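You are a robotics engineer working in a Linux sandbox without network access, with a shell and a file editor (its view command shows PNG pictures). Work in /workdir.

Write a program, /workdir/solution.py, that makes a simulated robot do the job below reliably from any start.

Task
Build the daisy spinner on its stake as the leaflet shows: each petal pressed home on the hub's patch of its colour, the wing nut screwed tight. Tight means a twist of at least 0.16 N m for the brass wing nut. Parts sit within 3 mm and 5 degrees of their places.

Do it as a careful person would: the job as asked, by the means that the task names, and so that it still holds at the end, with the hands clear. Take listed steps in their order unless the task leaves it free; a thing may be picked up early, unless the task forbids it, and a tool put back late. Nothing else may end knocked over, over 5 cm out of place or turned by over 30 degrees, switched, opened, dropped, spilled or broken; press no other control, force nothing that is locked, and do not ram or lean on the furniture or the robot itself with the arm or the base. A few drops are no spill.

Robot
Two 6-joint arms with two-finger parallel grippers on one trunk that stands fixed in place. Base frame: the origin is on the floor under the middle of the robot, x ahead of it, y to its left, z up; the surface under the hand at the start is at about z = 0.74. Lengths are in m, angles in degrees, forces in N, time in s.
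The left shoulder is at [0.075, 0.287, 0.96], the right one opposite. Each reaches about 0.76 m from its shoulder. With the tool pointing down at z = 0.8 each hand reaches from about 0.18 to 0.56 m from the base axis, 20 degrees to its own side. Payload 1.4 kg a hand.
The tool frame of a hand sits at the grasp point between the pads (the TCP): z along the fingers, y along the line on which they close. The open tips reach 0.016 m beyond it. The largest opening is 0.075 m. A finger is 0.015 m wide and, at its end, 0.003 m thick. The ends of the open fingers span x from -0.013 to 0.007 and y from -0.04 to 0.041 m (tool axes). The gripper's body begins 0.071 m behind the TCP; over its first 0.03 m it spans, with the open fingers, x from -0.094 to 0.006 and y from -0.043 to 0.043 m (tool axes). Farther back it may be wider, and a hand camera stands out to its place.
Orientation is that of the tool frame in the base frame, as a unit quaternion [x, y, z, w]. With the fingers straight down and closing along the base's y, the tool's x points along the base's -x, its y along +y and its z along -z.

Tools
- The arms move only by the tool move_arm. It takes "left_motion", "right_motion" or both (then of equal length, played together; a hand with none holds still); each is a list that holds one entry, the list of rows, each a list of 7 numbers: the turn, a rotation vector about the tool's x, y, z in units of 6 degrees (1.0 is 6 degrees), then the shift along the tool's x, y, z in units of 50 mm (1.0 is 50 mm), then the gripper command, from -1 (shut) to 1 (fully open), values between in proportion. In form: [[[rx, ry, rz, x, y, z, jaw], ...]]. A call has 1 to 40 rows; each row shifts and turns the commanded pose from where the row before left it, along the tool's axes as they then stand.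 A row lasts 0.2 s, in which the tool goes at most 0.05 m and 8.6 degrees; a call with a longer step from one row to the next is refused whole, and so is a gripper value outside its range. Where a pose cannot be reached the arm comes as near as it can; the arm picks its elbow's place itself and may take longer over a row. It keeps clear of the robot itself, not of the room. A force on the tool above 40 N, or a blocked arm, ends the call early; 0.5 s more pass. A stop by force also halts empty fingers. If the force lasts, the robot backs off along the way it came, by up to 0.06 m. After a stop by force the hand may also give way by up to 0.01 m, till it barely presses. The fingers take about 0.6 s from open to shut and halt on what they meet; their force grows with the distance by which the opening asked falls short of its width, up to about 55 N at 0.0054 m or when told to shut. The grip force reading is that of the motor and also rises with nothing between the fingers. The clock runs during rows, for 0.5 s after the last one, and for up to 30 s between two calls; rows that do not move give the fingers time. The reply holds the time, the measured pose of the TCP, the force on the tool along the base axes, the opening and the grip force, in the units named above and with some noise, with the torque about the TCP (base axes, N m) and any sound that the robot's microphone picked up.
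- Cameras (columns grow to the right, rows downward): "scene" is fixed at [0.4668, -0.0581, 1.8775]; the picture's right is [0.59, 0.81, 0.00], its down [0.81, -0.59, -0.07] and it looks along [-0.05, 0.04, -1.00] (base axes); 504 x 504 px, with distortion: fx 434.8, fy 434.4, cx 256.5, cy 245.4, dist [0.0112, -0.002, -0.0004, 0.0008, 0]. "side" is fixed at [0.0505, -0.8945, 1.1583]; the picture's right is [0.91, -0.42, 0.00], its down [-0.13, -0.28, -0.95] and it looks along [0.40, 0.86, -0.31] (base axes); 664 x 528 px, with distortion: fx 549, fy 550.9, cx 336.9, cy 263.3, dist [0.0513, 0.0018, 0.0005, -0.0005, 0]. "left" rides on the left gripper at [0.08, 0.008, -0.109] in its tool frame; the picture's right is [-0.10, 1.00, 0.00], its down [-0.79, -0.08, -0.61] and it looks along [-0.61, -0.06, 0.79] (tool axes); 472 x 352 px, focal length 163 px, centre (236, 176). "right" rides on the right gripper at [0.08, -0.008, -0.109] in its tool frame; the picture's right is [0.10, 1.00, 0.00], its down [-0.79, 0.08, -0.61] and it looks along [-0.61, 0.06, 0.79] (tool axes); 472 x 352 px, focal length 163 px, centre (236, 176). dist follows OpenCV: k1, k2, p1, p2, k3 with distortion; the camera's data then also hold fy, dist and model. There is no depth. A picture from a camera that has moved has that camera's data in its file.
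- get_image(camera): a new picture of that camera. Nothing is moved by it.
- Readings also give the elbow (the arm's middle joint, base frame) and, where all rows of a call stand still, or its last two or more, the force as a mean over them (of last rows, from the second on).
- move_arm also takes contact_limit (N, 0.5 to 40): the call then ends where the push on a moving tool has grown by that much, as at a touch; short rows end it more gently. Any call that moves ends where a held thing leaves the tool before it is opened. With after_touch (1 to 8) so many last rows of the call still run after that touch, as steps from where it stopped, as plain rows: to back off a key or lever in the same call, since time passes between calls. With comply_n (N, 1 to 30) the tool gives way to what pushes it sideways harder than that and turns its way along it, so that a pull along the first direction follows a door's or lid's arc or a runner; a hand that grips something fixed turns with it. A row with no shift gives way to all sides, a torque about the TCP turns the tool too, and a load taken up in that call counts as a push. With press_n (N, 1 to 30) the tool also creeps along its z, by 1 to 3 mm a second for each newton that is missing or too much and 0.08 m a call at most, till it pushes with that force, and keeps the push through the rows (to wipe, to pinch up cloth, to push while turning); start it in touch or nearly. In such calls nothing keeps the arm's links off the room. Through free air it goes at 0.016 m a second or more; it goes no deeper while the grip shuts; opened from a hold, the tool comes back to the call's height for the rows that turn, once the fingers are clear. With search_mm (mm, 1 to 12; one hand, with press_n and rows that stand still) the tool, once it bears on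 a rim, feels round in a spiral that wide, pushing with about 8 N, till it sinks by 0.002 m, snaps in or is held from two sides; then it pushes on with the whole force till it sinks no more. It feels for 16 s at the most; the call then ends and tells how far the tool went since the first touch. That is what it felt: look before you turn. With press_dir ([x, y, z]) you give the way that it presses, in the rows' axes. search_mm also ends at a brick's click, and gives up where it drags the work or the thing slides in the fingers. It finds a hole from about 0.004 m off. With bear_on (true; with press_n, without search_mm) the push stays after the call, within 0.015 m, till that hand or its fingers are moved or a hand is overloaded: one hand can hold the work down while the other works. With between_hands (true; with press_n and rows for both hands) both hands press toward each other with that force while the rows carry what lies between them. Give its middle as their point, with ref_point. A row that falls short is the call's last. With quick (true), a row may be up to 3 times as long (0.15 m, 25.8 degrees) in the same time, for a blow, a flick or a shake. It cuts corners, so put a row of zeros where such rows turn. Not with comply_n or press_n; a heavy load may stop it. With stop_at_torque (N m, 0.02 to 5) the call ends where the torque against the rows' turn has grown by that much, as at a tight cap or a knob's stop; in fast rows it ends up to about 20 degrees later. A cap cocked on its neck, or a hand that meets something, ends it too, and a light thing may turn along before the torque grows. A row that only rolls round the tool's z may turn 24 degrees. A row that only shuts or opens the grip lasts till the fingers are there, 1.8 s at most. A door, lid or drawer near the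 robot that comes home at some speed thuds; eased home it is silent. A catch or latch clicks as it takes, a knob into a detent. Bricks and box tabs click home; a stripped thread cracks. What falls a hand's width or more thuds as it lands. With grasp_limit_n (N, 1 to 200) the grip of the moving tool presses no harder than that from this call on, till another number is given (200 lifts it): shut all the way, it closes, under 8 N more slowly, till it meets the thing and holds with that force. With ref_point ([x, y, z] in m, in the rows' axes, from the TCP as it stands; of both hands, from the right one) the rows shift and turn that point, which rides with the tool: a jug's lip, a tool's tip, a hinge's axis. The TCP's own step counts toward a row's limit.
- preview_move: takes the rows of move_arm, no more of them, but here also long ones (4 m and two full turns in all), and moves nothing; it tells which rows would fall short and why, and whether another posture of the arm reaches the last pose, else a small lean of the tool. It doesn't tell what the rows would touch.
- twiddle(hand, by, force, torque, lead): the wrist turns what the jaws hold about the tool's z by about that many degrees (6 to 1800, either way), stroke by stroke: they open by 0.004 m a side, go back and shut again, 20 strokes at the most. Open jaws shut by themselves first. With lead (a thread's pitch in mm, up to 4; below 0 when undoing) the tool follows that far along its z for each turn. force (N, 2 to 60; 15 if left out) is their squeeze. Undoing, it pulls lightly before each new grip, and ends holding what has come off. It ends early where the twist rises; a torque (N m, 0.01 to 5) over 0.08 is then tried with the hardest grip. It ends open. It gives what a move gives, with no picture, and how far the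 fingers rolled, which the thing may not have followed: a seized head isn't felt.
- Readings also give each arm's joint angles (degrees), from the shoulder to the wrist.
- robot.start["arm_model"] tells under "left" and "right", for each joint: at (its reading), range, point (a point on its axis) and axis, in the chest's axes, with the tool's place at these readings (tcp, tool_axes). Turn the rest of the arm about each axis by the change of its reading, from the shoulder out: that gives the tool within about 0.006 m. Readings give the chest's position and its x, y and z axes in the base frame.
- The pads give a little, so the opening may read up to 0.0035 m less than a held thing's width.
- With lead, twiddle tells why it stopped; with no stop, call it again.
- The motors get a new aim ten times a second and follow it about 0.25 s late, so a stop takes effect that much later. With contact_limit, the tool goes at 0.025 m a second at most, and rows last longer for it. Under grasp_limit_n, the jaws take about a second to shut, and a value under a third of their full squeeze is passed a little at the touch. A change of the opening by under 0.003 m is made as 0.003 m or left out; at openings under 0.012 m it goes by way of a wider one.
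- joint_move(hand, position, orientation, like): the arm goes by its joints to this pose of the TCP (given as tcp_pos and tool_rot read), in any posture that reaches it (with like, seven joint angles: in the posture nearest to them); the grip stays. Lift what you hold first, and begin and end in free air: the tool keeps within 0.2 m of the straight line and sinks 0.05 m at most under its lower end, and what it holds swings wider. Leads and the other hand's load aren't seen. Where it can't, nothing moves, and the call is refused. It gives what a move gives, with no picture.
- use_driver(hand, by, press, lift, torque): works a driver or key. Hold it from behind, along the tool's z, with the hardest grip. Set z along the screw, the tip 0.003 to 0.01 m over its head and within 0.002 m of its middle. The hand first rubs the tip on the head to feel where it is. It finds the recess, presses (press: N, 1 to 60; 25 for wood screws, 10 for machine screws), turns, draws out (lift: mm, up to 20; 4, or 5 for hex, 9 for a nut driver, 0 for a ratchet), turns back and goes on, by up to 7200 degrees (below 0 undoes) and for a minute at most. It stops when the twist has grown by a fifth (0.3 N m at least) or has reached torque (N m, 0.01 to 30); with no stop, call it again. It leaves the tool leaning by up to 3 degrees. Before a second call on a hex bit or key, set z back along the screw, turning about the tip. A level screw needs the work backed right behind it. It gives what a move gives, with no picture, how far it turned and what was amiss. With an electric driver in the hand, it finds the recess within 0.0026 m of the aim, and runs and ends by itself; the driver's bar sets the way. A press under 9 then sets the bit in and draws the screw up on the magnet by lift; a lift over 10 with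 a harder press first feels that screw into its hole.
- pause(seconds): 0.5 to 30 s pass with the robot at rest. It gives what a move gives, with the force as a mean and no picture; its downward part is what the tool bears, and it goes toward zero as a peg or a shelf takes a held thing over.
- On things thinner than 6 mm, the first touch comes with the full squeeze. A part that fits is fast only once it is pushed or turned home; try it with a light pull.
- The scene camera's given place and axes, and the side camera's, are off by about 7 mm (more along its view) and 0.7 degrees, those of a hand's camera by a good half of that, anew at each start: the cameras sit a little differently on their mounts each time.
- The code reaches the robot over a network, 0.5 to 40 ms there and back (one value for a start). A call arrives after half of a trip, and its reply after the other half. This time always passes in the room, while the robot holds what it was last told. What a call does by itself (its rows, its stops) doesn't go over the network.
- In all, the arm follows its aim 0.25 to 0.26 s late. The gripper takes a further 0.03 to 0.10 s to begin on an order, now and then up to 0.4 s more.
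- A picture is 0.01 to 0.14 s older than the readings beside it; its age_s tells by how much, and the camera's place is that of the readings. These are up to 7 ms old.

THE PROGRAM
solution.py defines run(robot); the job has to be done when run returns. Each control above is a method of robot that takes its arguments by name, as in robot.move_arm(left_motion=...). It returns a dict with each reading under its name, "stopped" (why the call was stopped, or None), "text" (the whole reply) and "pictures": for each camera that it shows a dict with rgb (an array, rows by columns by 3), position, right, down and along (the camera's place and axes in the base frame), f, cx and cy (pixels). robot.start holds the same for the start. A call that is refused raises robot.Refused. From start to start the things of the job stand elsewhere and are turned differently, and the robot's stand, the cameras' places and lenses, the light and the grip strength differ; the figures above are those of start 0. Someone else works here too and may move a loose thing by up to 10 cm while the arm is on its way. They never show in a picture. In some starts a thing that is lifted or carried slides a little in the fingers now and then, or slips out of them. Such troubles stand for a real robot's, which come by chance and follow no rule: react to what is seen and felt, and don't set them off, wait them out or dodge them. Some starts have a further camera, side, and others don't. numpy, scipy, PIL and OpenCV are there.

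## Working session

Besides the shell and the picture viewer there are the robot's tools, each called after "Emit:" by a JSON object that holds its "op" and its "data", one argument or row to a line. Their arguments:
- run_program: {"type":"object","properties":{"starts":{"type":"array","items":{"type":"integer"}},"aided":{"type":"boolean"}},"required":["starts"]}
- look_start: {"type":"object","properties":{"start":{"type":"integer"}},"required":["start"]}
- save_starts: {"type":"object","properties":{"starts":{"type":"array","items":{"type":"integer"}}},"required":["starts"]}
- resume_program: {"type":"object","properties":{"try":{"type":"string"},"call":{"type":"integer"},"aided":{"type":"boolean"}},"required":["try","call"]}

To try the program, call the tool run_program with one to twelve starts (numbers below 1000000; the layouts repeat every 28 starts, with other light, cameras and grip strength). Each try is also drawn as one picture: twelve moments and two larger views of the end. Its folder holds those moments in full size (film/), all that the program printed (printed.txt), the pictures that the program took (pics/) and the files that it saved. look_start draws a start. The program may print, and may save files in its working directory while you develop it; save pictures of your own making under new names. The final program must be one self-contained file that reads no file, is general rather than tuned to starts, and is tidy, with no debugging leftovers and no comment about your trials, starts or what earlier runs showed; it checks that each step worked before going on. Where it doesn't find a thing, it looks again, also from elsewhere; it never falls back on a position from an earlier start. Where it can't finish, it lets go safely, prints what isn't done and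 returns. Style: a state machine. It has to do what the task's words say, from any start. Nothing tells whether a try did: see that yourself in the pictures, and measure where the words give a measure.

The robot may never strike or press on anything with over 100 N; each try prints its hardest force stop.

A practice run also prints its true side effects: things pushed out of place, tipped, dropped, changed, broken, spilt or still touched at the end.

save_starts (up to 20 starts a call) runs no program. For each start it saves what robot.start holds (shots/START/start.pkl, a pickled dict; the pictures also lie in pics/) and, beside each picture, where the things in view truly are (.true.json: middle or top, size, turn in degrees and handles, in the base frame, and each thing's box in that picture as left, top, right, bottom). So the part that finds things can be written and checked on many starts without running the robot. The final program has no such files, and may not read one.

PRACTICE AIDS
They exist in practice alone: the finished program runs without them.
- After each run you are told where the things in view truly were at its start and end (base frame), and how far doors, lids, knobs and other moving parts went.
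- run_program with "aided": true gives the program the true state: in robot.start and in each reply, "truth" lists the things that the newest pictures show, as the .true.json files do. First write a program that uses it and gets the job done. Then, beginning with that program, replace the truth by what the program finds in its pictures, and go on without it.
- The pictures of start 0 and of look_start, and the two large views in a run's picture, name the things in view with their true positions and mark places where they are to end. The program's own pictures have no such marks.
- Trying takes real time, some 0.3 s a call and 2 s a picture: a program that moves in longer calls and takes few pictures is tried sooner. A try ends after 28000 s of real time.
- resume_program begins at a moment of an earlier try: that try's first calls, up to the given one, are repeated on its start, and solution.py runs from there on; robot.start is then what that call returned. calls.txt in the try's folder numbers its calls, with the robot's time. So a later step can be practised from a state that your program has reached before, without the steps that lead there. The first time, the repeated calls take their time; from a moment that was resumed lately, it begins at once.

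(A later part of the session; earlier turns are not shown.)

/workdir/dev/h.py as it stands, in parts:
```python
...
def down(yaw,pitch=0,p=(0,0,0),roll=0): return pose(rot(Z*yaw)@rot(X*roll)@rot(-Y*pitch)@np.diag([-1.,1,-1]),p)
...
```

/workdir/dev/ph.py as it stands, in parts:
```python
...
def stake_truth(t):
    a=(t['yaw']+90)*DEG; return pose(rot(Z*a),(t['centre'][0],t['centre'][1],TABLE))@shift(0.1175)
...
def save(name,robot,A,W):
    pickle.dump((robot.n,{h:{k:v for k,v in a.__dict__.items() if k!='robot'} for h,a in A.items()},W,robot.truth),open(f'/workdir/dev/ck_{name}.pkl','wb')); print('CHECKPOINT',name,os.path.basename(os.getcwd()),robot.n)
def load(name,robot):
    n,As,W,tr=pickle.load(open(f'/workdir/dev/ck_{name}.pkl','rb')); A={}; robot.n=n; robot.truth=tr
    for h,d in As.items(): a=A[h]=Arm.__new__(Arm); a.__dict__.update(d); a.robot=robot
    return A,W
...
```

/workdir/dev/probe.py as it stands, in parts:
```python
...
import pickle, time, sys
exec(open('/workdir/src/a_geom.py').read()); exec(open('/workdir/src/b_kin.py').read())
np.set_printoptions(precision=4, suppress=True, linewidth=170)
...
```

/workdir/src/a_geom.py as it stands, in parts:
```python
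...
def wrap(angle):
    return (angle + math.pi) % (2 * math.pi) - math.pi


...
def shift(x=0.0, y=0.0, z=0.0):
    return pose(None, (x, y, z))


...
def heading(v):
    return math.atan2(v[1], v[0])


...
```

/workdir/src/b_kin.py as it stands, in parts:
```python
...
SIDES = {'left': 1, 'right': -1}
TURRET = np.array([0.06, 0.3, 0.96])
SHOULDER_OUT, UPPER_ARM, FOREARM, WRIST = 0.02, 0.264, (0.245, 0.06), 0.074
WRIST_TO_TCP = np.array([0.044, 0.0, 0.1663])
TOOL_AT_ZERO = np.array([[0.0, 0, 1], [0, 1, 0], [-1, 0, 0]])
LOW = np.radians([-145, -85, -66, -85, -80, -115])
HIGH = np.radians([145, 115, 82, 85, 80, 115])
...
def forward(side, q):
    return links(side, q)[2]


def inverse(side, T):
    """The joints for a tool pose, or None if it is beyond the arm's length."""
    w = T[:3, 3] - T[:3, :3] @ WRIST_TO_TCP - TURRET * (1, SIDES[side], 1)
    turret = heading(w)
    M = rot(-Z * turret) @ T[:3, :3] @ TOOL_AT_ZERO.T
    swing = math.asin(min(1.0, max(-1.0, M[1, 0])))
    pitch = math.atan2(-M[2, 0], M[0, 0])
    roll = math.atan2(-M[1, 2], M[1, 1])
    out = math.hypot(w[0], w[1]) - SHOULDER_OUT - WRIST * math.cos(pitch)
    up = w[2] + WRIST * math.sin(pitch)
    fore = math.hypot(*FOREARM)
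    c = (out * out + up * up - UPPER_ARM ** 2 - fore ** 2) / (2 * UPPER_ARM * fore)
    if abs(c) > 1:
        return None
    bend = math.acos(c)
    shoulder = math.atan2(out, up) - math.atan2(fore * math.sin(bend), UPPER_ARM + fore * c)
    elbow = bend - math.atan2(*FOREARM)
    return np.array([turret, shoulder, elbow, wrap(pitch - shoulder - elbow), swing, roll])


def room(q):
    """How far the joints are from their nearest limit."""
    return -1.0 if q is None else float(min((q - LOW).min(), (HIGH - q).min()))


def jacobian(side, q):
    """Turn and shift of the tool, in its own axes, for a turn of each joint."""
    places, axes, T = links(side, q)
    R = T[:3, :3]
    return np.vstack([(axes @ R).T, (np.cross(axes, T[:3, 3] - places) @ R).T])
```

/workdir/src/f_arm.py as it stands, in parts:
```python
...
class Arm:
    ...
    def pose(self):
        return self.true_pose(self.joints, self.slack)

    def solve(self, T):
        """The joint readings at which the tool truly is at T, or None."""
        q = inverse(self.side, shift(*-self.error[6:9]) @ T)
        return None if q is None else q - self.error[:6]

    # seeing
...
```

```bash
cd /workdir && cat dev/h.py dev/ph.py dev/vk.py; cat solution.py
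```

```text
"""dev harness: the src modules, a logging robot, drawing"""
import glob, pickle, time, sys, os
for _f in sorted(glob.glob('/workdir/src/*.py')): exec(compile(open(_f).read(),_f,'exec'))
np.set_printoptions(precision=2, suppress=True, linewidth=190)
from PIL import Image
def down(yaw,pitch=0,p=(0,0,0),roll=0): return pose(rot(Z*yaw)@rot(X*roll)@rot(-Y*pitch)@np.diag([-1.,1,-1]),p)
def tw(T): v=twist(T); return np.r_[np.degrees(v[:3]),v[3:]*1000]
def ypr(T): return np.r_[Rotation.from_matrix(T[:3,:3]).as_euler('ZYX',degrees=True),T[:3,3]*1000]
def overlay(pic,items,half=None,size=440,at=None):
    uvs=[Edges(s,T,pic,[o for o in items if o[0] is not s]).pixels for s,T in items]; u=uvs[0] if len(uvs[0]) else pic.centre[None]
    c=(u.max(0)+u.min(0))/2 if at is None else pic.project(np.array([at]))[0]; h=half or (u.max(0)-u.min(0)).max()/2+10; sc=size/2/h
    A=np.array([[sc,0,-(c[0]-h)*sc],[0,sc,-(c[1]-h)*sc]]); im=cv2.warpAffine(np.clip(pic.rgb,0,255).astype(np.uint8),A,(size,size),flags=cv2.INTER_CUBIC)
    for uv,col in zip(uvs,[(0,255,255),(255,0,255),(0,0,0)]*5):
        for p in uv@A[:,:2].T+A[:,2]: cv2.circle(im,(int(p[0]*16),int(p[1]*16)),12,col,-1,cv2.LINE_AA,4)
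    return im
def tile(ims,cols,f='/workdir/view/a.png'):
    ims=ims+[ims[0]*0]*(-len(ims)%cols); Image.fromarray(np.vstack([np.hstack(ims[i:i+cols]) for i in range(0,len(ims),cols)])).save(f)
class Spy:
    """passes calls on; keeps the newest truth and counts calls"""
    def __init__(s,r): s.r=r; s.start=r.start; s.Refused=r.Refused; s.n=0; s.truth={t['name']:t for t in r.start.get('truth',[])}; s.last=None
    def __getattr__(s,name):
        def f(**k):
            r=getattr(s.r,name)(**k); s.n+=1; s.last=r
            s.truth.update({t['name']:t for t in r.get('truth',[])})
            for l in r['text'].split('\n'):
                if any(w in l for w in ('sound','heard','click','thud','crack','left the','slid')): print('   !',s.n,l[:200])
            return r
        return f
def slim(p):
    import copy; q=copy.copy(p); q.shares={}; q.rgb=q.rgb.astype(np.float16); q.blockers=[(None,T) for s,T in p.blockers]; return q.__dict__
def fat(d):
    p=Picture.__new__(Picture); p.__dict__.update(d); p.rgb=p.rgb.astype(np.float32); p.shares={}; p.blockers=[(hand_shape_seen(d.get('width',0.075)),T) for s,T in d['blockers']]; return p
"""dev: helpers for the physics trials"""
exec(open('/workdir/dev/h.py').read())
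CRADLE,RACK,STAKE,HUB,CENTRE,NUT=cradle_shape(),rack_shape(),stake_shape(),hub_shape(),centre_shape(),nut_shape(); PET={c:petal_shape(c) for c in PATCHES}
KEEP=[]
def keep(tag,pic,arm,items): pic.width=arm.width; KEEP.append((tag,slim(pic),items))
def dump(**k): pickle.dump((KEEP,k),open('keep.pkl','wb'))
def radial(arm,p): return heading(np.array(p)-TURRET*(1,SIDES[arm.side],1))
def gaze(R,p,d): return pose(R[:3,:3],np.array(p)-R[:3,:3]@(np.array([0.08,0,-0.109])+d*np.array([-0.25,0,0.968])))
def swing(arm,T):
    q=arm.solve(T)
    if room(q)<0: return False
    way=arm.arc(q)
    if not arm.allowed(way): return False
    arm.follow(way); return True
def park(arm,arms):
    k=SIDES[arm.side]; T=down(k*60*DEG,0,(0.2,k*0.55,0.97))
    r=arm.robot.joint_move(hand=arm.side,position=[float(v) for v in T[:3,3]],orientation=[float(v) for v in Rotation.from_matrix(T[:3,:3]).as_quat()])
    arm.take(r); arm.command=T; print('park',np.degrees(inverse(arm.side,T)-arm.joints),r['time_s'])
def nudge(shape,T,pic,rad=30):
    best=(-1,T); C=pic.pose
    e=Edges(shape,T,pic,coloured=True); px=e.pixels.copy()
    for dx in range(-rad,rad+1,3):
        for dy in range(-rad,rad+1,3):
            e.pixels=px+(dx,dy); s=e.colour_along(np.array([-2.5,2.5])); v=(s[:,0]-s[:,1]).mean()
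            if v>best[0]: best=(v,dx,dy)
    return C@pose(rot([-best[2]/pic.f,best[1]/pic.f,0]))@inv(C)@T
def calibrate(arm,S,verbose=True):
    p=apply(S,[-0.04,0,0.02]); n=0
    for yaw,pitch,roll,d in ((0,10,0,0.28),(70,0,0,0.24),(-70,0,0,0.24),(0,30,0,0.22),(90,-10,-25,0.23),(-90,-10,25,0.23),(30,20,0,0.21)):
        for extra in (0,10,20):
            R=pose(rot(Z*radial(arm,p))@rot(-Y*extra*DEG))@down(yaw*DEG,pitch*DEG,roll=roll*DEG)
            if swing(arm,gaze(R,p,d)): break
        else: continue
        pic=arm.look(); T=nudge(BOTH,S,pic,30 if n<2 else 9); T,H=fit(BOTH,T,[pic],spread(4,4,15,15),COARSE); T,H=fit(CRADLE,T,[pic],spread(4,4,15,15),FINE,[(STAKE,T)]); l=likeness(CRADLE,T,pic,[(STAKE,T)]); keep('stake',pic,arm,[('cradle',T)])
        pre=tw(inv(S)@T)
        if l[0]>0.5: m=arm.learn(pic,T,H,S); n+=1
        if verbose: print('cal',yaw,pitch,roll,extra,np.round(l,2),pre)
    print(arm.side,'err',np.degrees(arm.error[:6]),arm.error[6:9]*1000,np.degrees(arm.error[9]),'miss',np.linalg.norm(m,axis=1))
def stake_truth(t):
    a=(t['yaw']+90)*DEG; return pose(rot(Z*a),(t['centre'][0],t['centre'][1],TABLE))@shift(0.1175)
def goto(arm,T,pace=0.05,tag=''):
    arm.move(T,pace); e=tw(inv(T)@arm.pose); print('  goto',tag,e,'bias',np.degrees(arm.bias)); return e
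def state(arm,tag): print('  ',tag,'t',arm.reply['time_s'],'p',arm.pose[:3,3]*1000,'F',arm.force,'M',arm.moment,'w %.1f'%(arm.width*1000),arm.reply[arm.side+'_grip_force'])

def joined(*ss):
    s=Shape()
    for o in ss: s.pieces+=o.pieces; s.corners+=o.corners; s.lines+=o.lines; s.patches+=o.patches
    return s.done(2.5)
BOTH=joined(STAKE,CRADLE)
SH=dict(cradle=CRADLE,rack=RACK,stake=STAKE,hub=HUB,centre=CENTRE,nut=NUT,**PET)
def save(name,robot,A,W):
    pickle.dump((robot.n,{h:{k:v for k,v in a.__dict__.items() if k!='robot'} for h,a in A.items()},W,robot.truth),open(f'/workdir/dev/ck_{name}.pkl','wb')); print('CHECKPOINT',name,os.path.basename(os.getcwd()),robot.n)
def load(name,robot):
    n,As,W,tr=pickle.load(open(f'/workdir/dev/ck_{name}.pkl','rb')); A={}; robot.n=n; robot.truth=tr
    for h,d in As.items(): a=A[h]=Arm.__new__(Arm); a.__dict__.update(d); a.robot=robot
    return A,W
def petal_truth(t):
    col=t['name'].split()[0]; return pose(rot(Z*(t['yaw']+PATCHES[col])*DEG)@rot(-X*t['tilt']*DEG),t['centre'])@shift(-0.049,0,-0.0073)
def see(a,W,names,sp=None,tag='',reaches=COARSE[2:]+FINE):
    pic=a.look()
    for n in names:
        bl=[(SH[m],T) for m,T in W.items() if m!=n and m in SH]; T0=W[n]
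        W[n],F=fit(SH[n],W[n],[pic],spread(2,4,3,3) if sp is None else sp,reaches,bl); print('   see',tag,n,ypr(W[n]),'moved',tw(inv(T0)@W[n]),np.round(likeness(SH[n],W[n],pic,bl),2))
    keep(tag,pic,a,[(n,W[n]) for n in names]); return pic
def push(a,T,F,M=None,n=3):
    """hold pose T while pushing with force F (on the thing)"""
    q=a.solve(T); a.lead=np.zeros(6); a.play(a.commands([q],np.array(F,float),M)*n)

def grasp_of(way,pitch,gx=0.001,gz=0.005):
    """tool pose in the petal's frame; way=+1: blade toward the camera"""
    R=rot(Z*(0 if way<0 else math.pi))@rot(-Y*pitch)@np.diag([-1.,1,-1]); return pose(R,(gx,0,gz))@shift(-0.0007,0,-TIP)
def level(P): return pose(rot(Z*heading(P[:3,0])),P[:3,3])
def fetch(robot,a,W,c,way,pitch=15*DEG):
    G=grasp_of(way,pitch)
    def at(z):
        P=level(W[c]); P[:3,3]=apply(W[c],[0,0,0.006])-0.006*Z; return shift(z=z)@P@G
    print(swing(a,shift(z=0.0)@down(radial(a,at(0)[:3,3]),20*DEG,at(0.11)[:3,3])),swing(a,at(0.09))); a.grip(0.028)
    goto(a,at(0.06),0.08); see(a,W,[c],spread(3,3,4,3),'pre'); goto(a,at(0.02),0.06); see(a,W,[c],None,'pre'); goto(a,at(0),0.025); state(a,'down'); see(a,W,[c],None,'down',FINE)
    a.grip(0,200); state(a,'gripped'); P=level(W[c]); P[:3,3]=apply(W[c],[0,0,0.006])-0.006*Z; held=inv(a.pose)@P; held[1,3]=0
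    goto(a,shift(z=0.09)@a.pose,0.08); state(a,'lifted'); W[c]=a.pose@held; see(a,W,[c],spread(2,4,3,3)*[1,2,1,1,1,1],'held'); held=inv(a.pose)@W[c]; print('held vs plan',tw(G@held)); return held
def petal(robot,a,W,c,patch,way,pitch=15*DEG):
    held=fetch(robot,a,W,c,way,pitch)
    def seat(): return W['hub']@turn(Z,PATCHES[patch]*DEG)@shift(0.0291,0,0.0118)
    def rel(): return tw(inv(seat())@a.pose@held)
    print(swing(a,shift(z=0.055)@seat()@inv(held))); goto(a,shift(z=0.02)@seat()@inv(held),0.05)
    for i in range(2):
        W[c]=a.pose@held; see(a,W,[c,'hub'],spread(1,2,2,1),'over',FINE); held=inv(a.pose)@W[c]; print('   rel',rel()); goto(a,seat()@shift(z=0.0105)@inv(held),0.02)
    save('over_'+c,robot,{a.side:a},dict(W,held=held))
    for z in (0.007,0.004,0.001,-0.002):
        a.move(seat()@shift(z=z)@inv(held),0.01,free=False); state(a,'z %.3f'%z); print('   rel',rel())
    def T_(): return [(robot.truth[n]['centre'],robot.truth[n]['tilt']) for n in (c+' petal','spinner hub','spinner stake')]
    for F in FORCES:
        if F: push(a,seat()@inv(held),-F*Z); state(a,'F %d'%F); print('   rel',rel(),[l for l in robot.last['text'].split('\n') if not l.startswith(('left_','right_','chest','time'))][:5])
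        V=dict(W); V[c]=a.pose@held; pic=a.look(); T,_=fit(SH[c],V[c],[pic],spread(3,3,3,3),FINE); H,_=fit(HUB,T@inv(turn(Z,PATCHES[patch]*DEG)@shift(0.0291,0,0.0118)),[pic],spread(3,3,3,3),(4,)+FINE,[(SH[c],T)]); keep('F%d'%F,pic,a,[('hub',H),(c,T)])
        print('     seen',tw(inv(H@turn(Z,PATCHES[patch]*DEG)@shift(0.0291,0,0.0118))@T),'held',tw(inv(V[c])@T),T_())
    push(a,seat()@inv(held),-2*Z); state(a,'eased'); a.grip(0.024); state(a,'open'); W[c]=seat(); goto(a,shift(z=0.03)@a.pose,0.04); see(a,W,[c,'hub'],None,'after'); print('   rel',tw(inv(seat())@W[c]),T_())
FORCES=(0,8,14,20,26,32,38,44)
def turn_hub(a,W,by,lean=22*DEG,r=0.035):
    H=W['hub']; c=H[:3,3]; rad=radial(a,c); h=heading(H[:3,0]); s=np.sign(by)
    want=rad+math.pi-by/2-s*20*DEG; a0=h+30*DEG+60*DEG*round((want-h-30*DEG)/(60*DEG)); a1=a0+by+s*(30*DEG-0.0065/r)
    def at(an,z): return pose(down(rad,lean)[:3,:3],c+[r*math.cos(an),r*math.sin(an),0.012+z])@shift(-0.0007,0,-TIP)
    a.opening=0; print(swing(a,at(a0,0.06))); goto(a,at(a0,0.02),0.06); goto(a,at(a0,0.004),0.03)
    n=int(abs(a1-a0)/(6*DEG))+1; a.follow([a.solve(at(a0+(a1-a0)*(i+1)/n,0.004)) for i in range(n)]); state(a,'turned')
    a.follow(a.line(at(a1-s*8*DEG,0.006),0.03)+a.line(at(a1-s*8*DEG,0.06),0.06,at(a1-s*8*DEG,0.006)))
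    W['hub']=H@turn(Z,by); see(a,W,['hub'],spread(2,10,3,3),'turned',COARSE+FINE)
def tries(robot,a,W,c,patch,held,forces):
    O=turn(Z,PATCHES[patch]*DEG)@shift(0.0291,0,0.0118); seat=W['hub']@O
    def T_(): return [(robot.truth[n]['centre'],robot.truth[n]['tilt']) for n in (c+' petal','spinner hub','spinner stake')]
    def check(tag):
        V=a.pose@held; pic=a.look(); T,_=fit(SH[c],V,[pic],spread(3,3,3,3),(4,)+FINE); best=[]
        for H0 in (T@inv(O),W['hub']):
            H,_=fit(HUB,H0,[pic],spread(3,3,3,3),(4,)+FINE,[(SH[c],T)]); best.append((likeness(HUB,H,pic,[(SH[c],T)])[0],H))
        l,H=max(best,key=lambda x:x[0]); keep(tag,pic,a,[('hub',H),(c,T)]); print(tag,'F',a.force,'seen',tw(inv(H@O)@T),'%.2f'%l,'held',tw(inv(V)@T)[1].round(1),T_())
    for z in (0.006,0.003,0): a.move(seat@shift(z=z)@inv(held),0.01,free=False); check('z%g'%z)
    for F in forces:
        push(a,seat@turn(Y,2.5*DEG)@shift(z=-0.001)@inv(held),-F*Z,n=4); check('press %d'%F)
        push(a,seat@inv(held),0*Z,n=2); a.move(seat@shift(z=0.005)@inv(held),0.015,free=False); check('   pull')
        a.move(seat@inv(held),0.015,free=False)
    a.grip(0.024); goto(a,shift(z=0.03)@a.pose,0.04); W[c]=seat; see(a,W,[c,'hub'],None,'after'); print(tw(inv(W['hub']@O)@W[c]),T_())
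def hover(robot,a,W,c,patch,held):
    def seat(): return W['hub']@turn(Z,PATCHES[patch]*DEG)@shift(0.0291,0,0.0118)
    print(swing(a,shift(z=0.055)@seat()@inv(held))); goto(a,shift(z=0.02)@seat()@inv(held),0.05)
    for i in range(2):
        W[c]=a.pose@held; see(a,W,[c,'hub'],spread(1,2,2,1),'over',FINE); held=inv(a.pose)@W[c]; goto(a,seat()@shift(z=0.0105)@inv(held),0.02)
    return held
def rest(a):
    k=SIDES[a.side]; swing(a,down(-k*20*DEG,15*DEG,(0.36,k*0.2,0.95))); swing(a,down(k*60*DEG,0,(0.2,k*0.55,0.97)))
def ready(a):
    k=SIDES[a.side]; swing(a,down(-k*20*DEG,15*DEG,(0.36,k*0.2,0.95)))
def tip(yaw,pitch,p): return down(yaw,pitch,p)@shift(-0.0007,0,-TIP)
def fine(a,T,pace=0.02,n=3,tol=0.5):
    for i in range(n):
        a.move(T,pace); e=tw(inv(T)@a.pose)
        if np.linalg.norm(e[3:])<tol: break
    print('  fine',i,e)
def take_(a,W,n,tool,opening,force=30,sp=None):
    """tool: function of the thing's pose -> tool pose"""
    a.opening=opening; print('swing',swing(a,shift(z=0.08)@tool(W[n])))
    for z in (0.04,0.015): goto(a,shift(z=z)@tool(W[n]),0.06); see(a,W,[n],sp,'pre')
    goto(a,tool(W[n]),0.02); state(a,'down'); a.grip(0,force); state(a,'gripped'); held=inv(a.pose)@W[n]; held[1,3]=0
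    goto(a,shift(z=0.07)@a.pose,0.08); W[n]=a.pose@held; see(a,W,[n],spread(8,8,3,3),'held'); h2=inv(a.pose)@W[n]; return h2
def put_(a,W,n,held,P,opening):
    print('swing',swing(a,shift(z=0.06)@P@inv(held))); goto(a,shift(z=0.01)@P@inv(held),0.06); goto(a,P@inv(held),0.02); state(a,'put'); W[n]=a.pose@held; a.grip(opening); goto(a,shift(z=0.05)@a.pose,0.05)
exec(open('/workdir/dev/ph.py').read())
K,X_=pickle.load(open(sys.argv[1]+'/keep.pkl','rb')); SH=dict(cradle=CRADLE,rack=RACK,stake=STAKE,hub=HUB,centre=CENTRE,nut=NUT,**PET)
sel=eval('K['+sys.argv[2]+']') if ':' in sys.argv[2] else [K[i] for i in eval('['+sys.argv[2]+']')]
half=float(sys.argv[3]) if len(sys.argv)>3 and float(sys.argv[3]) else None; ims=[]; size=int(sys.argv[4]) if len(sys.argv)>4 else 440
for tag,d,items in sel:
    im=overlay(fat(d),[(SH[n],T) for n,T in items],half,size); cv2.putText(im,tag,(4,14),0,0.5,(255,255,0)); ims.append(im)
tile(ims,min(len(ims),1760//size)); print(len(K))
exec(open('/workdir/dev/ph.py').read())
def run(robot):
    robot=Spy(robot); A,W=load('centre',robot); a=A['left']; tr=dict(robot.truth)
    def T_(): t=robot.truth['brass wing nut']; print('TRUTH',t['centre'],t['yaw'],t['tilt'])
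    try:
        W['nut']=pose(rot(Z*-73*DEG)@rot(X*90*DEG),(0.291,-0.1135,0.7505))
        rest(a); a=A['right']; ready(a)
        def tips(lean): return lambda N: tip(heading(-N[:3,2]),lean,apply(N,[0,0,0.02])*(1,1,0)+(0,0,0.7445))
        held=take_(a,W,'nut',tips(0),0.058,20); T_()
        ready(a); put_(a,W,'nut',held,pose(rot(Z*70*DEG)@rot(X*90*DEG),(0.29,0.13,0.7505)),0.058); see(a,W,['nut'],spread(8,8,3,3),'laid'); T_(); rest(a); a=A['left']; ready(a)
        def tips2(N): return tip(heading(N[:3,2]),-30*DEG,apply(N,[0,0,0.017])*(1,1,0)+(0,0,0.746))
        held=take_(a,W,'nut',tips2,0.058,20); T_(); save('nutheld',robot,A,dict(W,held=held))
        G=tip(-40*DEG,43*DEG,(0.36,0.19,0.76)); N=G@held; low=apply(N,np.vstack(NUT.corners))[:,2].min(); N=shift(z=0.743-low)@N; print('tilt',np.degrees(angle_between(N[:3,2],Z)))
        put_(a,W,'nut',held,N,0.058); W['nut']=pose(rot(Z*heading(N[:3,0])),N[:3,3]*(1,1,0)+0.742*Z); see(a,W,['nut'],spread(3,8,4,2),'up',COARSE[1:]+FINE); T_()
        def body(N):
            h=heading(N[:3,0]); h+=math.pi*round((radial(a,N[:3,3])-h)/math.pi); return tip(h,10*DEG,N[:3,3]+0.004*Z)
        save('nutup',robot,A,W)
        held=take_(a,W,'nut',body,0.032,30); T_(); save('nutbody',robot,A,dict(W,held=held))
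    except Exception:
        import traceback; traceback.print_exc()
    dump()
```

View /workdir/start0/pics/000_side.png

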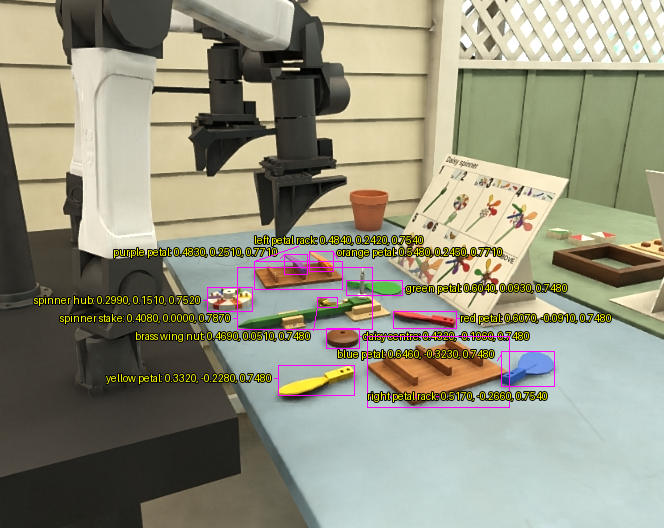

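```bash
cd /workdir && python3 -c "
import pickle
T=pickle.load(open('dev/truths.pkl','rb'))
print(type(T))
for n,t in T[1].items(): print(n,t)
"; ls runs; ls shots/1 shots/1/pics; cat runs/017_start1/solution.py; cat dev/test_hub.py
```

```text
<class 'dict'>
spinner hub {'name': 'spinner hub', 'centre': [0.305, 0.17, 0.752], 'size': [0.088, 0.088, 0.024], 'yaw': -129.0, 'tilt': 0, 'foot_top_z': [0.74, 0.764], 'box': [241, 63, 289, 117]}
daisy centre {'name': 'daisy centre', 'centre': [0.557, -0.079, 0.748], 'size': [0.056, 0.056, 0.016], 'yaw': 40.0, 'tilt': 0, 'foot_top_z': [0.74, 0.756]}
red petal {'name': 'red petal', 'centre': [0.498, -0.153, 0.749], 'size': [0.122, 0.043, 0.025], 'yaw': -162.0, 'tilt': 7, 'foot_top_z': [0.733, 0.766], 'box': [128, 174, 159, 201]}
orange petal {'name': 'orange petal', 'centre': [0.428, 0.317, 0.771], 'size': [0.075, 0.11, 0.025], 'yaw': 30.0, 'tilt': 0, 'foot_top_z': [0.758, 0.783], 'box': [308, 134, 369, 152]}
yellow petal {'name': 'yellow petal', 'centre': [0.267, -0.277, 0.748], 'size': [0.075, 0.11, 0.025], 'yaw': -82.0, 'tilt': 13, 'foot_top_z': [0.723, 0.773], 'box': [0, 87, 70, 133]}
green petal {'name': 'green petal', 'centre': [0.224, 0.346, 0.748], 'size': [0.122, 0.043, 0.025], 'yaw': 52.0, 'tilt': 13, 'foot_top_z': [0.73, 0.766], 'box': [348, 0, 407, 45]}
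blue petal {'name': 'blue petal', 'centre': [0.381, -0.054, 0.748], 'size': [0.075, 0.11, 0.025], 'yaw': 83.0, 'tilt': 13, 'foot_top_z': [0.722, 0.774], 'box': [154, 121, 179, 168]}
purple petal {'name': 'purple petal', 'centre': [0.427, 0.143, 0.748], 'size': [0.075, 0.11, 0.025], 'yaw': -10.0, 'tilt': 22, 'foot_top_z': [0.715, 0.782], 'box': [232, 135, 281, 167]}
brass wing nut {'name': 'brass wing nut', 'centre': [0.28, -0.118, 0.748], 'size': [0.046, 0.017, 0.025], 'yaw': -73.0, 'tilt': 90, 'foot_top_z': [0.74, 0.757], 'box': [100, 92, 124, 112]}
spinner stake {'name': 'spinner stake', 'centre': [0.358, 0.05, 0.787], 'size': [0.03, 0.265, 0.083], 'yaw': -90.0, 'tilt': 0, 'foot_top_z': [0.746, 0.829], 'box': [189, 51, 227, 196]}
right petal rack {'name': 'right petal rack', 'centre': [0.427, -0.229, 0.754], 'size': [0.12, 0.18, 0.029], 'yaw': -99.0, 'tilt': 0, 'foot_top_z': [0.74, 0.769], 'box': [59, 138, 143, 200]}
left petal rack {'name': 'left petal rack', 'centre': [0.365, 0.309, 0.754], 'size': [0.12, 0.18, 0.029], 'yaw': 90.0, 'tilt': 0, 'foot_top_z': [0.74, 0.769], 'box': [300, 53, 381, 155]}
daisy spinner leaflet {'name': 'daisy spinner leaflet', 'centre': [0.724, 0.12, 0.873], 'size': [0.42, 0.193, 0.265], 'yaw': -93.0, 'tilt': 0, 'foot_top_z': [0.74, 1.005], 'box': [181, 207, 363, 345]}
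003_start1
004_start1
005_start1
006_start3
006_start34
006_start6
007_start1
008_start1
009_start1
010_start1
010_start12
010_start19
010_start3
011_start1
012_start1
013_start1
014_start1
015_start1
016_start1
017_start1
018_start1
019_start1
shots/1:
pics
start.pkl

shots/1/pics:
000_left.json
000_left.png
000_left.true.json
000_right.json
000_right.png
000_right.true.json
000_scene.json
000_scene.png
000_scene.true.json
000_side.json
000_side.png
000_side.true.json
exec(open('/workdir/dev/ph.py').read())
def run(robot):
    robot=Spy(robot); A,W=load('p1',robot); L,R=A['left'],A['right']; tr=dict(robot.truth)
    try:
        rest(L); a=R; ready(a); t=tr['daisy centre']; W['centre']=pose(None,(t['centre'][0],t['centre'][1],TABLE)); yaw=radial(a,W['centre'][:3,3]); P=25*DEG; a.opening=0.07
        print(swing(a,tip(yaw,P,W['centre'][:3,3]+0.08*Z)))
        for z in (0.05,0.02): goto(a,tip(yaw,P,W['centre'][:3,3]+z*Z),0.06); see(a,W,['centre'],spread(1,0.01,4,2),'pre')
        goto(a,tip(yaw,P,W['centre'][:3,3]+0.004*Z),0.02); state(a,'down'); a.grip(0,30); state(a,'gripped'); held=inv(a.pose)@W['centre']; held[1,3]=0
        goto(a,shift(z=0.11)@a.pose,0.08); W['centre']=a.pose@held; see(a,W,['centre'],spread(3,0.01,3,3),'held'); held=inv(a.pose)@W['centre']
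        c=W['hub'][:3,3].copy(); c[2]=TABLE; dy=radial(a,c)-yaw
        def over(z): return pose(rot(Z*dy),c+z*Z)@inv(held)
        print(swing(a,over(0.115))); goto(a,over(0.095),0.03); W['centre']=a.pose@held; see(a,W,['centre','hub'],spread(1,1,2,1),'over'); held=inv(a.pose)@W['centre']; c[:2]=W['hub'][:2,3]; fine(a,over(0.092))
        for z in (0.085,0.075,0.063):
            a.move(over(z),0.02,free=False); state(a,'down %.3f'%z); print('      rel',tw(inv(over(0))@a.pose))
        W['centre']=a.pose@held; see(a,W,['centre'],spread(2,0.01,3,3),'on'); a.grip(0.068); goto(a,shift(z=0.05)@a.pose,0.05); see(a,W,['centre','hub'],spread(2,1,2,2),'released'); rest(a)
        print(robot.truth['daisy centre'],robot.truth['spinner hub']); a=L; ready(a); save('centre',robot,A,W)
        t=tr['brass wing nut']; p=np.array(t['centre']); a.opening=0.058; print(swing(a,tip(radial(a,p),20*DEG,p+0.06*Z))); pic=a.look(); res=[]
        for s in (1,-1):
            T=pose(rot(Z*t['yaw']*DEG)@rot(X*s*90*DEG),p)@shift(z=-0.0125); T,_=fit(NUT,T,[pic],spread(4,10,3,3),COARSE[1:]+FINE); res.append((likeness(NUT,T,pic)[0],T))
        print([r[0] for r in res]); W['nut']=max(res,key=lambda r:r[0])[1]; see(a,W,['nut'],spread(4,10,3,3),'nut'); print(W['nut'],np.degrees(radial(a,p)),np.degrees(radial(R,p)))
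    except Exception:
        import traceback; traceback.print_exc()
    dump()
exec(open('/workdir/dev/ph.py').read())
def run(robot):
    robot=Spy(robot); A={h:Arm(robot,h) for h in SIDES}; tr=dict(robot.truth); W={}
    try:
        for a in A.values(): a.find_mount()
        for a in A.values(): park(a,0)
        robot.get_image(camera='scene'); tr=dict(robot.truth)
        S=W['cradle']=W['stake']=stake_truth(tr['spinner stake'])
        for h in ('right','left'):
            a=A[h]; k=SIDES[h]; swing(a,down(-k*20*DEG,0,(0.33,k*0.2,0.95))); calibrate(a,S,False)
            if h=='right': swing(a,down(-k*20*DEG,0,(0.33,k*0.2,0.95))); swing(a,down(k*60*DEG,0,(0.2,k*0.55,0.97)))
        for c in PATCHES: W[c]=petal_truth(tr[c+' petal'])
        t=tr['spinner hub']; H=W['hub']=pose(rot(Z*t['yaw']*DEG),(t['centre'][0],t['centre'][1],TABLE))
        yaw=radial(a,H[:3,3])-20*DEG; yaw=t['yaw']*DEG+30*DEG+60*DEG*round((yaw-t['yaw']*DEG-30*DEG)/(60*DEG))
        swing(a,down(yaw,0,H[:3,3]+0.12*Z)); a.grip(0.031)
        for z in (0.09,0.05):
            goto(a,down(yaw,0,W['hub'][:3,3]+z*Z),0.1); see(a,W,['hub'],spread(1,3,4,2))
        goto(a,down(yaw,0,W['hub'][:3,3]+(0.016+TIP)*Z),0.03); state(a,'pre'); see(a,W,['hub'])
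        a.grip(0,30); state(a,'gripped'); held=inv(a.pose)@W['hub']; held[1,3]=0
        goto(a,shift(z=0.12)@a.pose,0.1); state(a,'lifted'); W['hub']=a.pose@held; see(a,W,['hub']); held=inv(a.pose)@W['hub']
        yaw=radial(a,S[:3,3])+30*DEG
        def over(z): 
            D=down(yaw,0); h=D@held; return pose(rot(Z*heading(h[:3,0])),S[:3,3]+z*Z)@inv(held)
        print(swing(a,over(0.11))); goto(a,over(0.094),0.03); W['hub']=a.pose@held; see(a,W,['hub','stake'],spread(1,1,2,1),'over',FINE); held=inv(a.pose)@W['hub']
        for z in (0.085,0.07,0.05,0.036):
            a.move(over(z),0.02,free=False); state(a,'down %.3f'%z); print('      rel',tw(inv(S)@a.pose@held))
        W['hub']=a.pose@held; see(a,W,['hub'],tag='on')
        a.grip(0.030); state(a,'open'); goto(a,shift(z=0.04)@a.pose,0.04); see(a,W,['hub','stake'],tag='released'); print(swing(a,down(-30*DEG,20*DEG,(0.42,0.08,0.9))))
        save('hub',robot,A,W); see(a,W,['hub','stake'],tag='released'); print(robot.truth['spinner hub'],robot.truth['spinner stake'])
        petal(robot,a,W,'green','purple',1)
    except Exception:
        import traceback; traceback.print_exc()
    dump()
```

```bash
cd /workdir && python3 - <<'E'
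import re
s=open('src/b_kin.py').read()
a=s.index('def inverse'); b=s.index('def jacobian')
s=s[:a]+'''def inverse(side, T):
    """The joints for one or many tool poses; not numbers where a pose is beyond the arm's length."""
    w = T[..., :3, 3] - T[..., :3, :3] @ WRIST_TO_TCP - TURRET * (1, SIDES[side], 1)
    turret = np.arctan2(w[..., 1], w[..., 0])
    M = T[..., :3, :3] @ TOOL_AT_ZERO.T
    c, s = np.cos(turret)[..., None], np.sin(turret)[..., None]
    ahead, aside = c * M[..., 0, :] + s * M[..., 1, :], c * M[..., 1, :] - s * M[..., 0, :]
    swing = np.arcsin(np.clip(aside[..., 0], -1, 1))
    pitch = np.arctan2(-M[..., 2, 0], ahead[..., 0])
    roll = np.arctan2(-aside[..., 2], aside[..., 1])
    out = np.hypot(w[..., 0], w[..., 1]) - SHOULDER_OUT - WRIST * np.cos(pitch)
    up = w[..., 2] + WRIST * np.sin(pitch)
    fore = math.hypot(*FOREARM)
    c = (out * out + up * up - UPPER_ARM ** 2 - fore ** 2) / (2 * UPPER_ARM * fore)
    bend = np.arccos(np.where(abs(c) <= 1, c, np.nan))
    shoulder = np.arctan2(out, up) - np.arctan2(fore * np.sin(bend), UPPER_ARM + fore * c)
    elbow = bend - math.atan2(*FOREARM)
    return np.stack([turret, shoulder, elbow, wrap(pitch - shoulder - elbow), swing, roll], -1)


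def room(q):
    """How far the joints are from their nearest limit."""
    return np.nan_to_num(np.minimum(q - LOW, HIGH - q).min(-1), nan=-1.0)


'''+s[b:]
open('src/b_kin.py','w').write(s)
s=open('src/f_arm.py').read()
s=s.replace('''        """The joint readings at which the tool truly is at T, or None."""
        q = inverse(self.side, shift(*-self.error[6:9]) @ T)
        return None if q is None else q - self.error[:6]
''','''        """The joint readings at which the tool truly is at T."""
        return inverse(self.side, shift(*-self.error[6:9]) @ T) - self.error[:6]
''')
open('src/f_arm.py','w').write(s)
E
python3 - <<'E'
exec(open('/workdir/dev/ph.py').read())
q=np.random.uniform(LOW*.5,HIGH*.5,(5,6)); T=np.array([forward('left',x) for x in q]); print(abs(inverse('left',T)-q).max(), room(inverse('left',shift(2)@T)), room(inverse('left',T[0])))
TR=pickle.load(open('/workdir/dev/truths.pkl','rb'))
for k in range(28):
    S=stake_truth(TR[k]['spinner stake']); r=[]
    for h in SIDES:
        rad=heading(S[:3,3]-TURRET*(1,SIDES[h],1)); best=None
        for lean in range(0,40,2):
            Ts=np.array([pose(rot(Z*rad)@rot(-Y*lean*DEG))@down(y*DEG) for y in range(-100,101,20)]); Ts[:,:3,3]=S[:3,3]+0.13*Z
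            if room(inverse(h,Ts)).min()>4*DEG: best=lean; break
        r.append(best)
    print(k,S[:2,3],r,end=' | ')
E
python3 - <<'E'
from PIL import Image
import numpy as np
ims=[np.array(Image.open(f'/workdir/shots/{k}/pics/000_scene.png').convert('RGB').resize((420,420))) for k in (2,5,9,10,13,18,21,26)]
Image.fromarray(np.vstack([np.hstack(ims[:4]),np.hstack(ims[4:])])).save('/workdir/view/a.png')
E
```

```text
7.771561172376096e-16 [-1. -1. -1. -1. -1.] 0.9907287697561482
0 [0.53 0.  ] [22, 22] | 1 [0.48 0.05] [6, 20] | 2 [0.48 0.  ] [12, 12] | 3 [0.47 0.1 ] [2, 26] | 4 [ 0.55 -0.05] [32, 20] | 5 [0.57 0.1 ] [22, None] | 6 [ 0.48 -0.05] [20, 6] | 7 [0.48 0.12] [0, 32] | 8 [0.58 0.1 ] [22, None] | 9 [0.57 0.15] [18, None] | 10 [0.47 0.05] [6, 20] | 11 [0.48 0.  ] [12, 12] | 12 [0.53 0.  ] [22, 22] | 13 [0.48 0.05] [6, 20] | 14 [0.58 0.05] [26, 38] | 15 [0.58 0.  ] [32, 32] | 16 [ 0.48 -0.05] [20, 6] | 17 [0.57 0.1 ] [22, None] | 18 [0.48 0.05] [6, 20] | 19 [0.58 0.05] [26, 38] | 20 [0.48 0.12] [0, 32] | 21 [0.52 0.1 ] [10, 36] | 22 [0.52 0.1 ] [10, 36] | 23 [0.47 0.1 ] [2, 26] | 24 [0.42 0.1 ] [0, 18] | 25 [0.47 0.1 ] [2, 26] | 26 [0.53 0.05] [16, 28] | 27 [0.53 0.05] [16, 28] | 
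```

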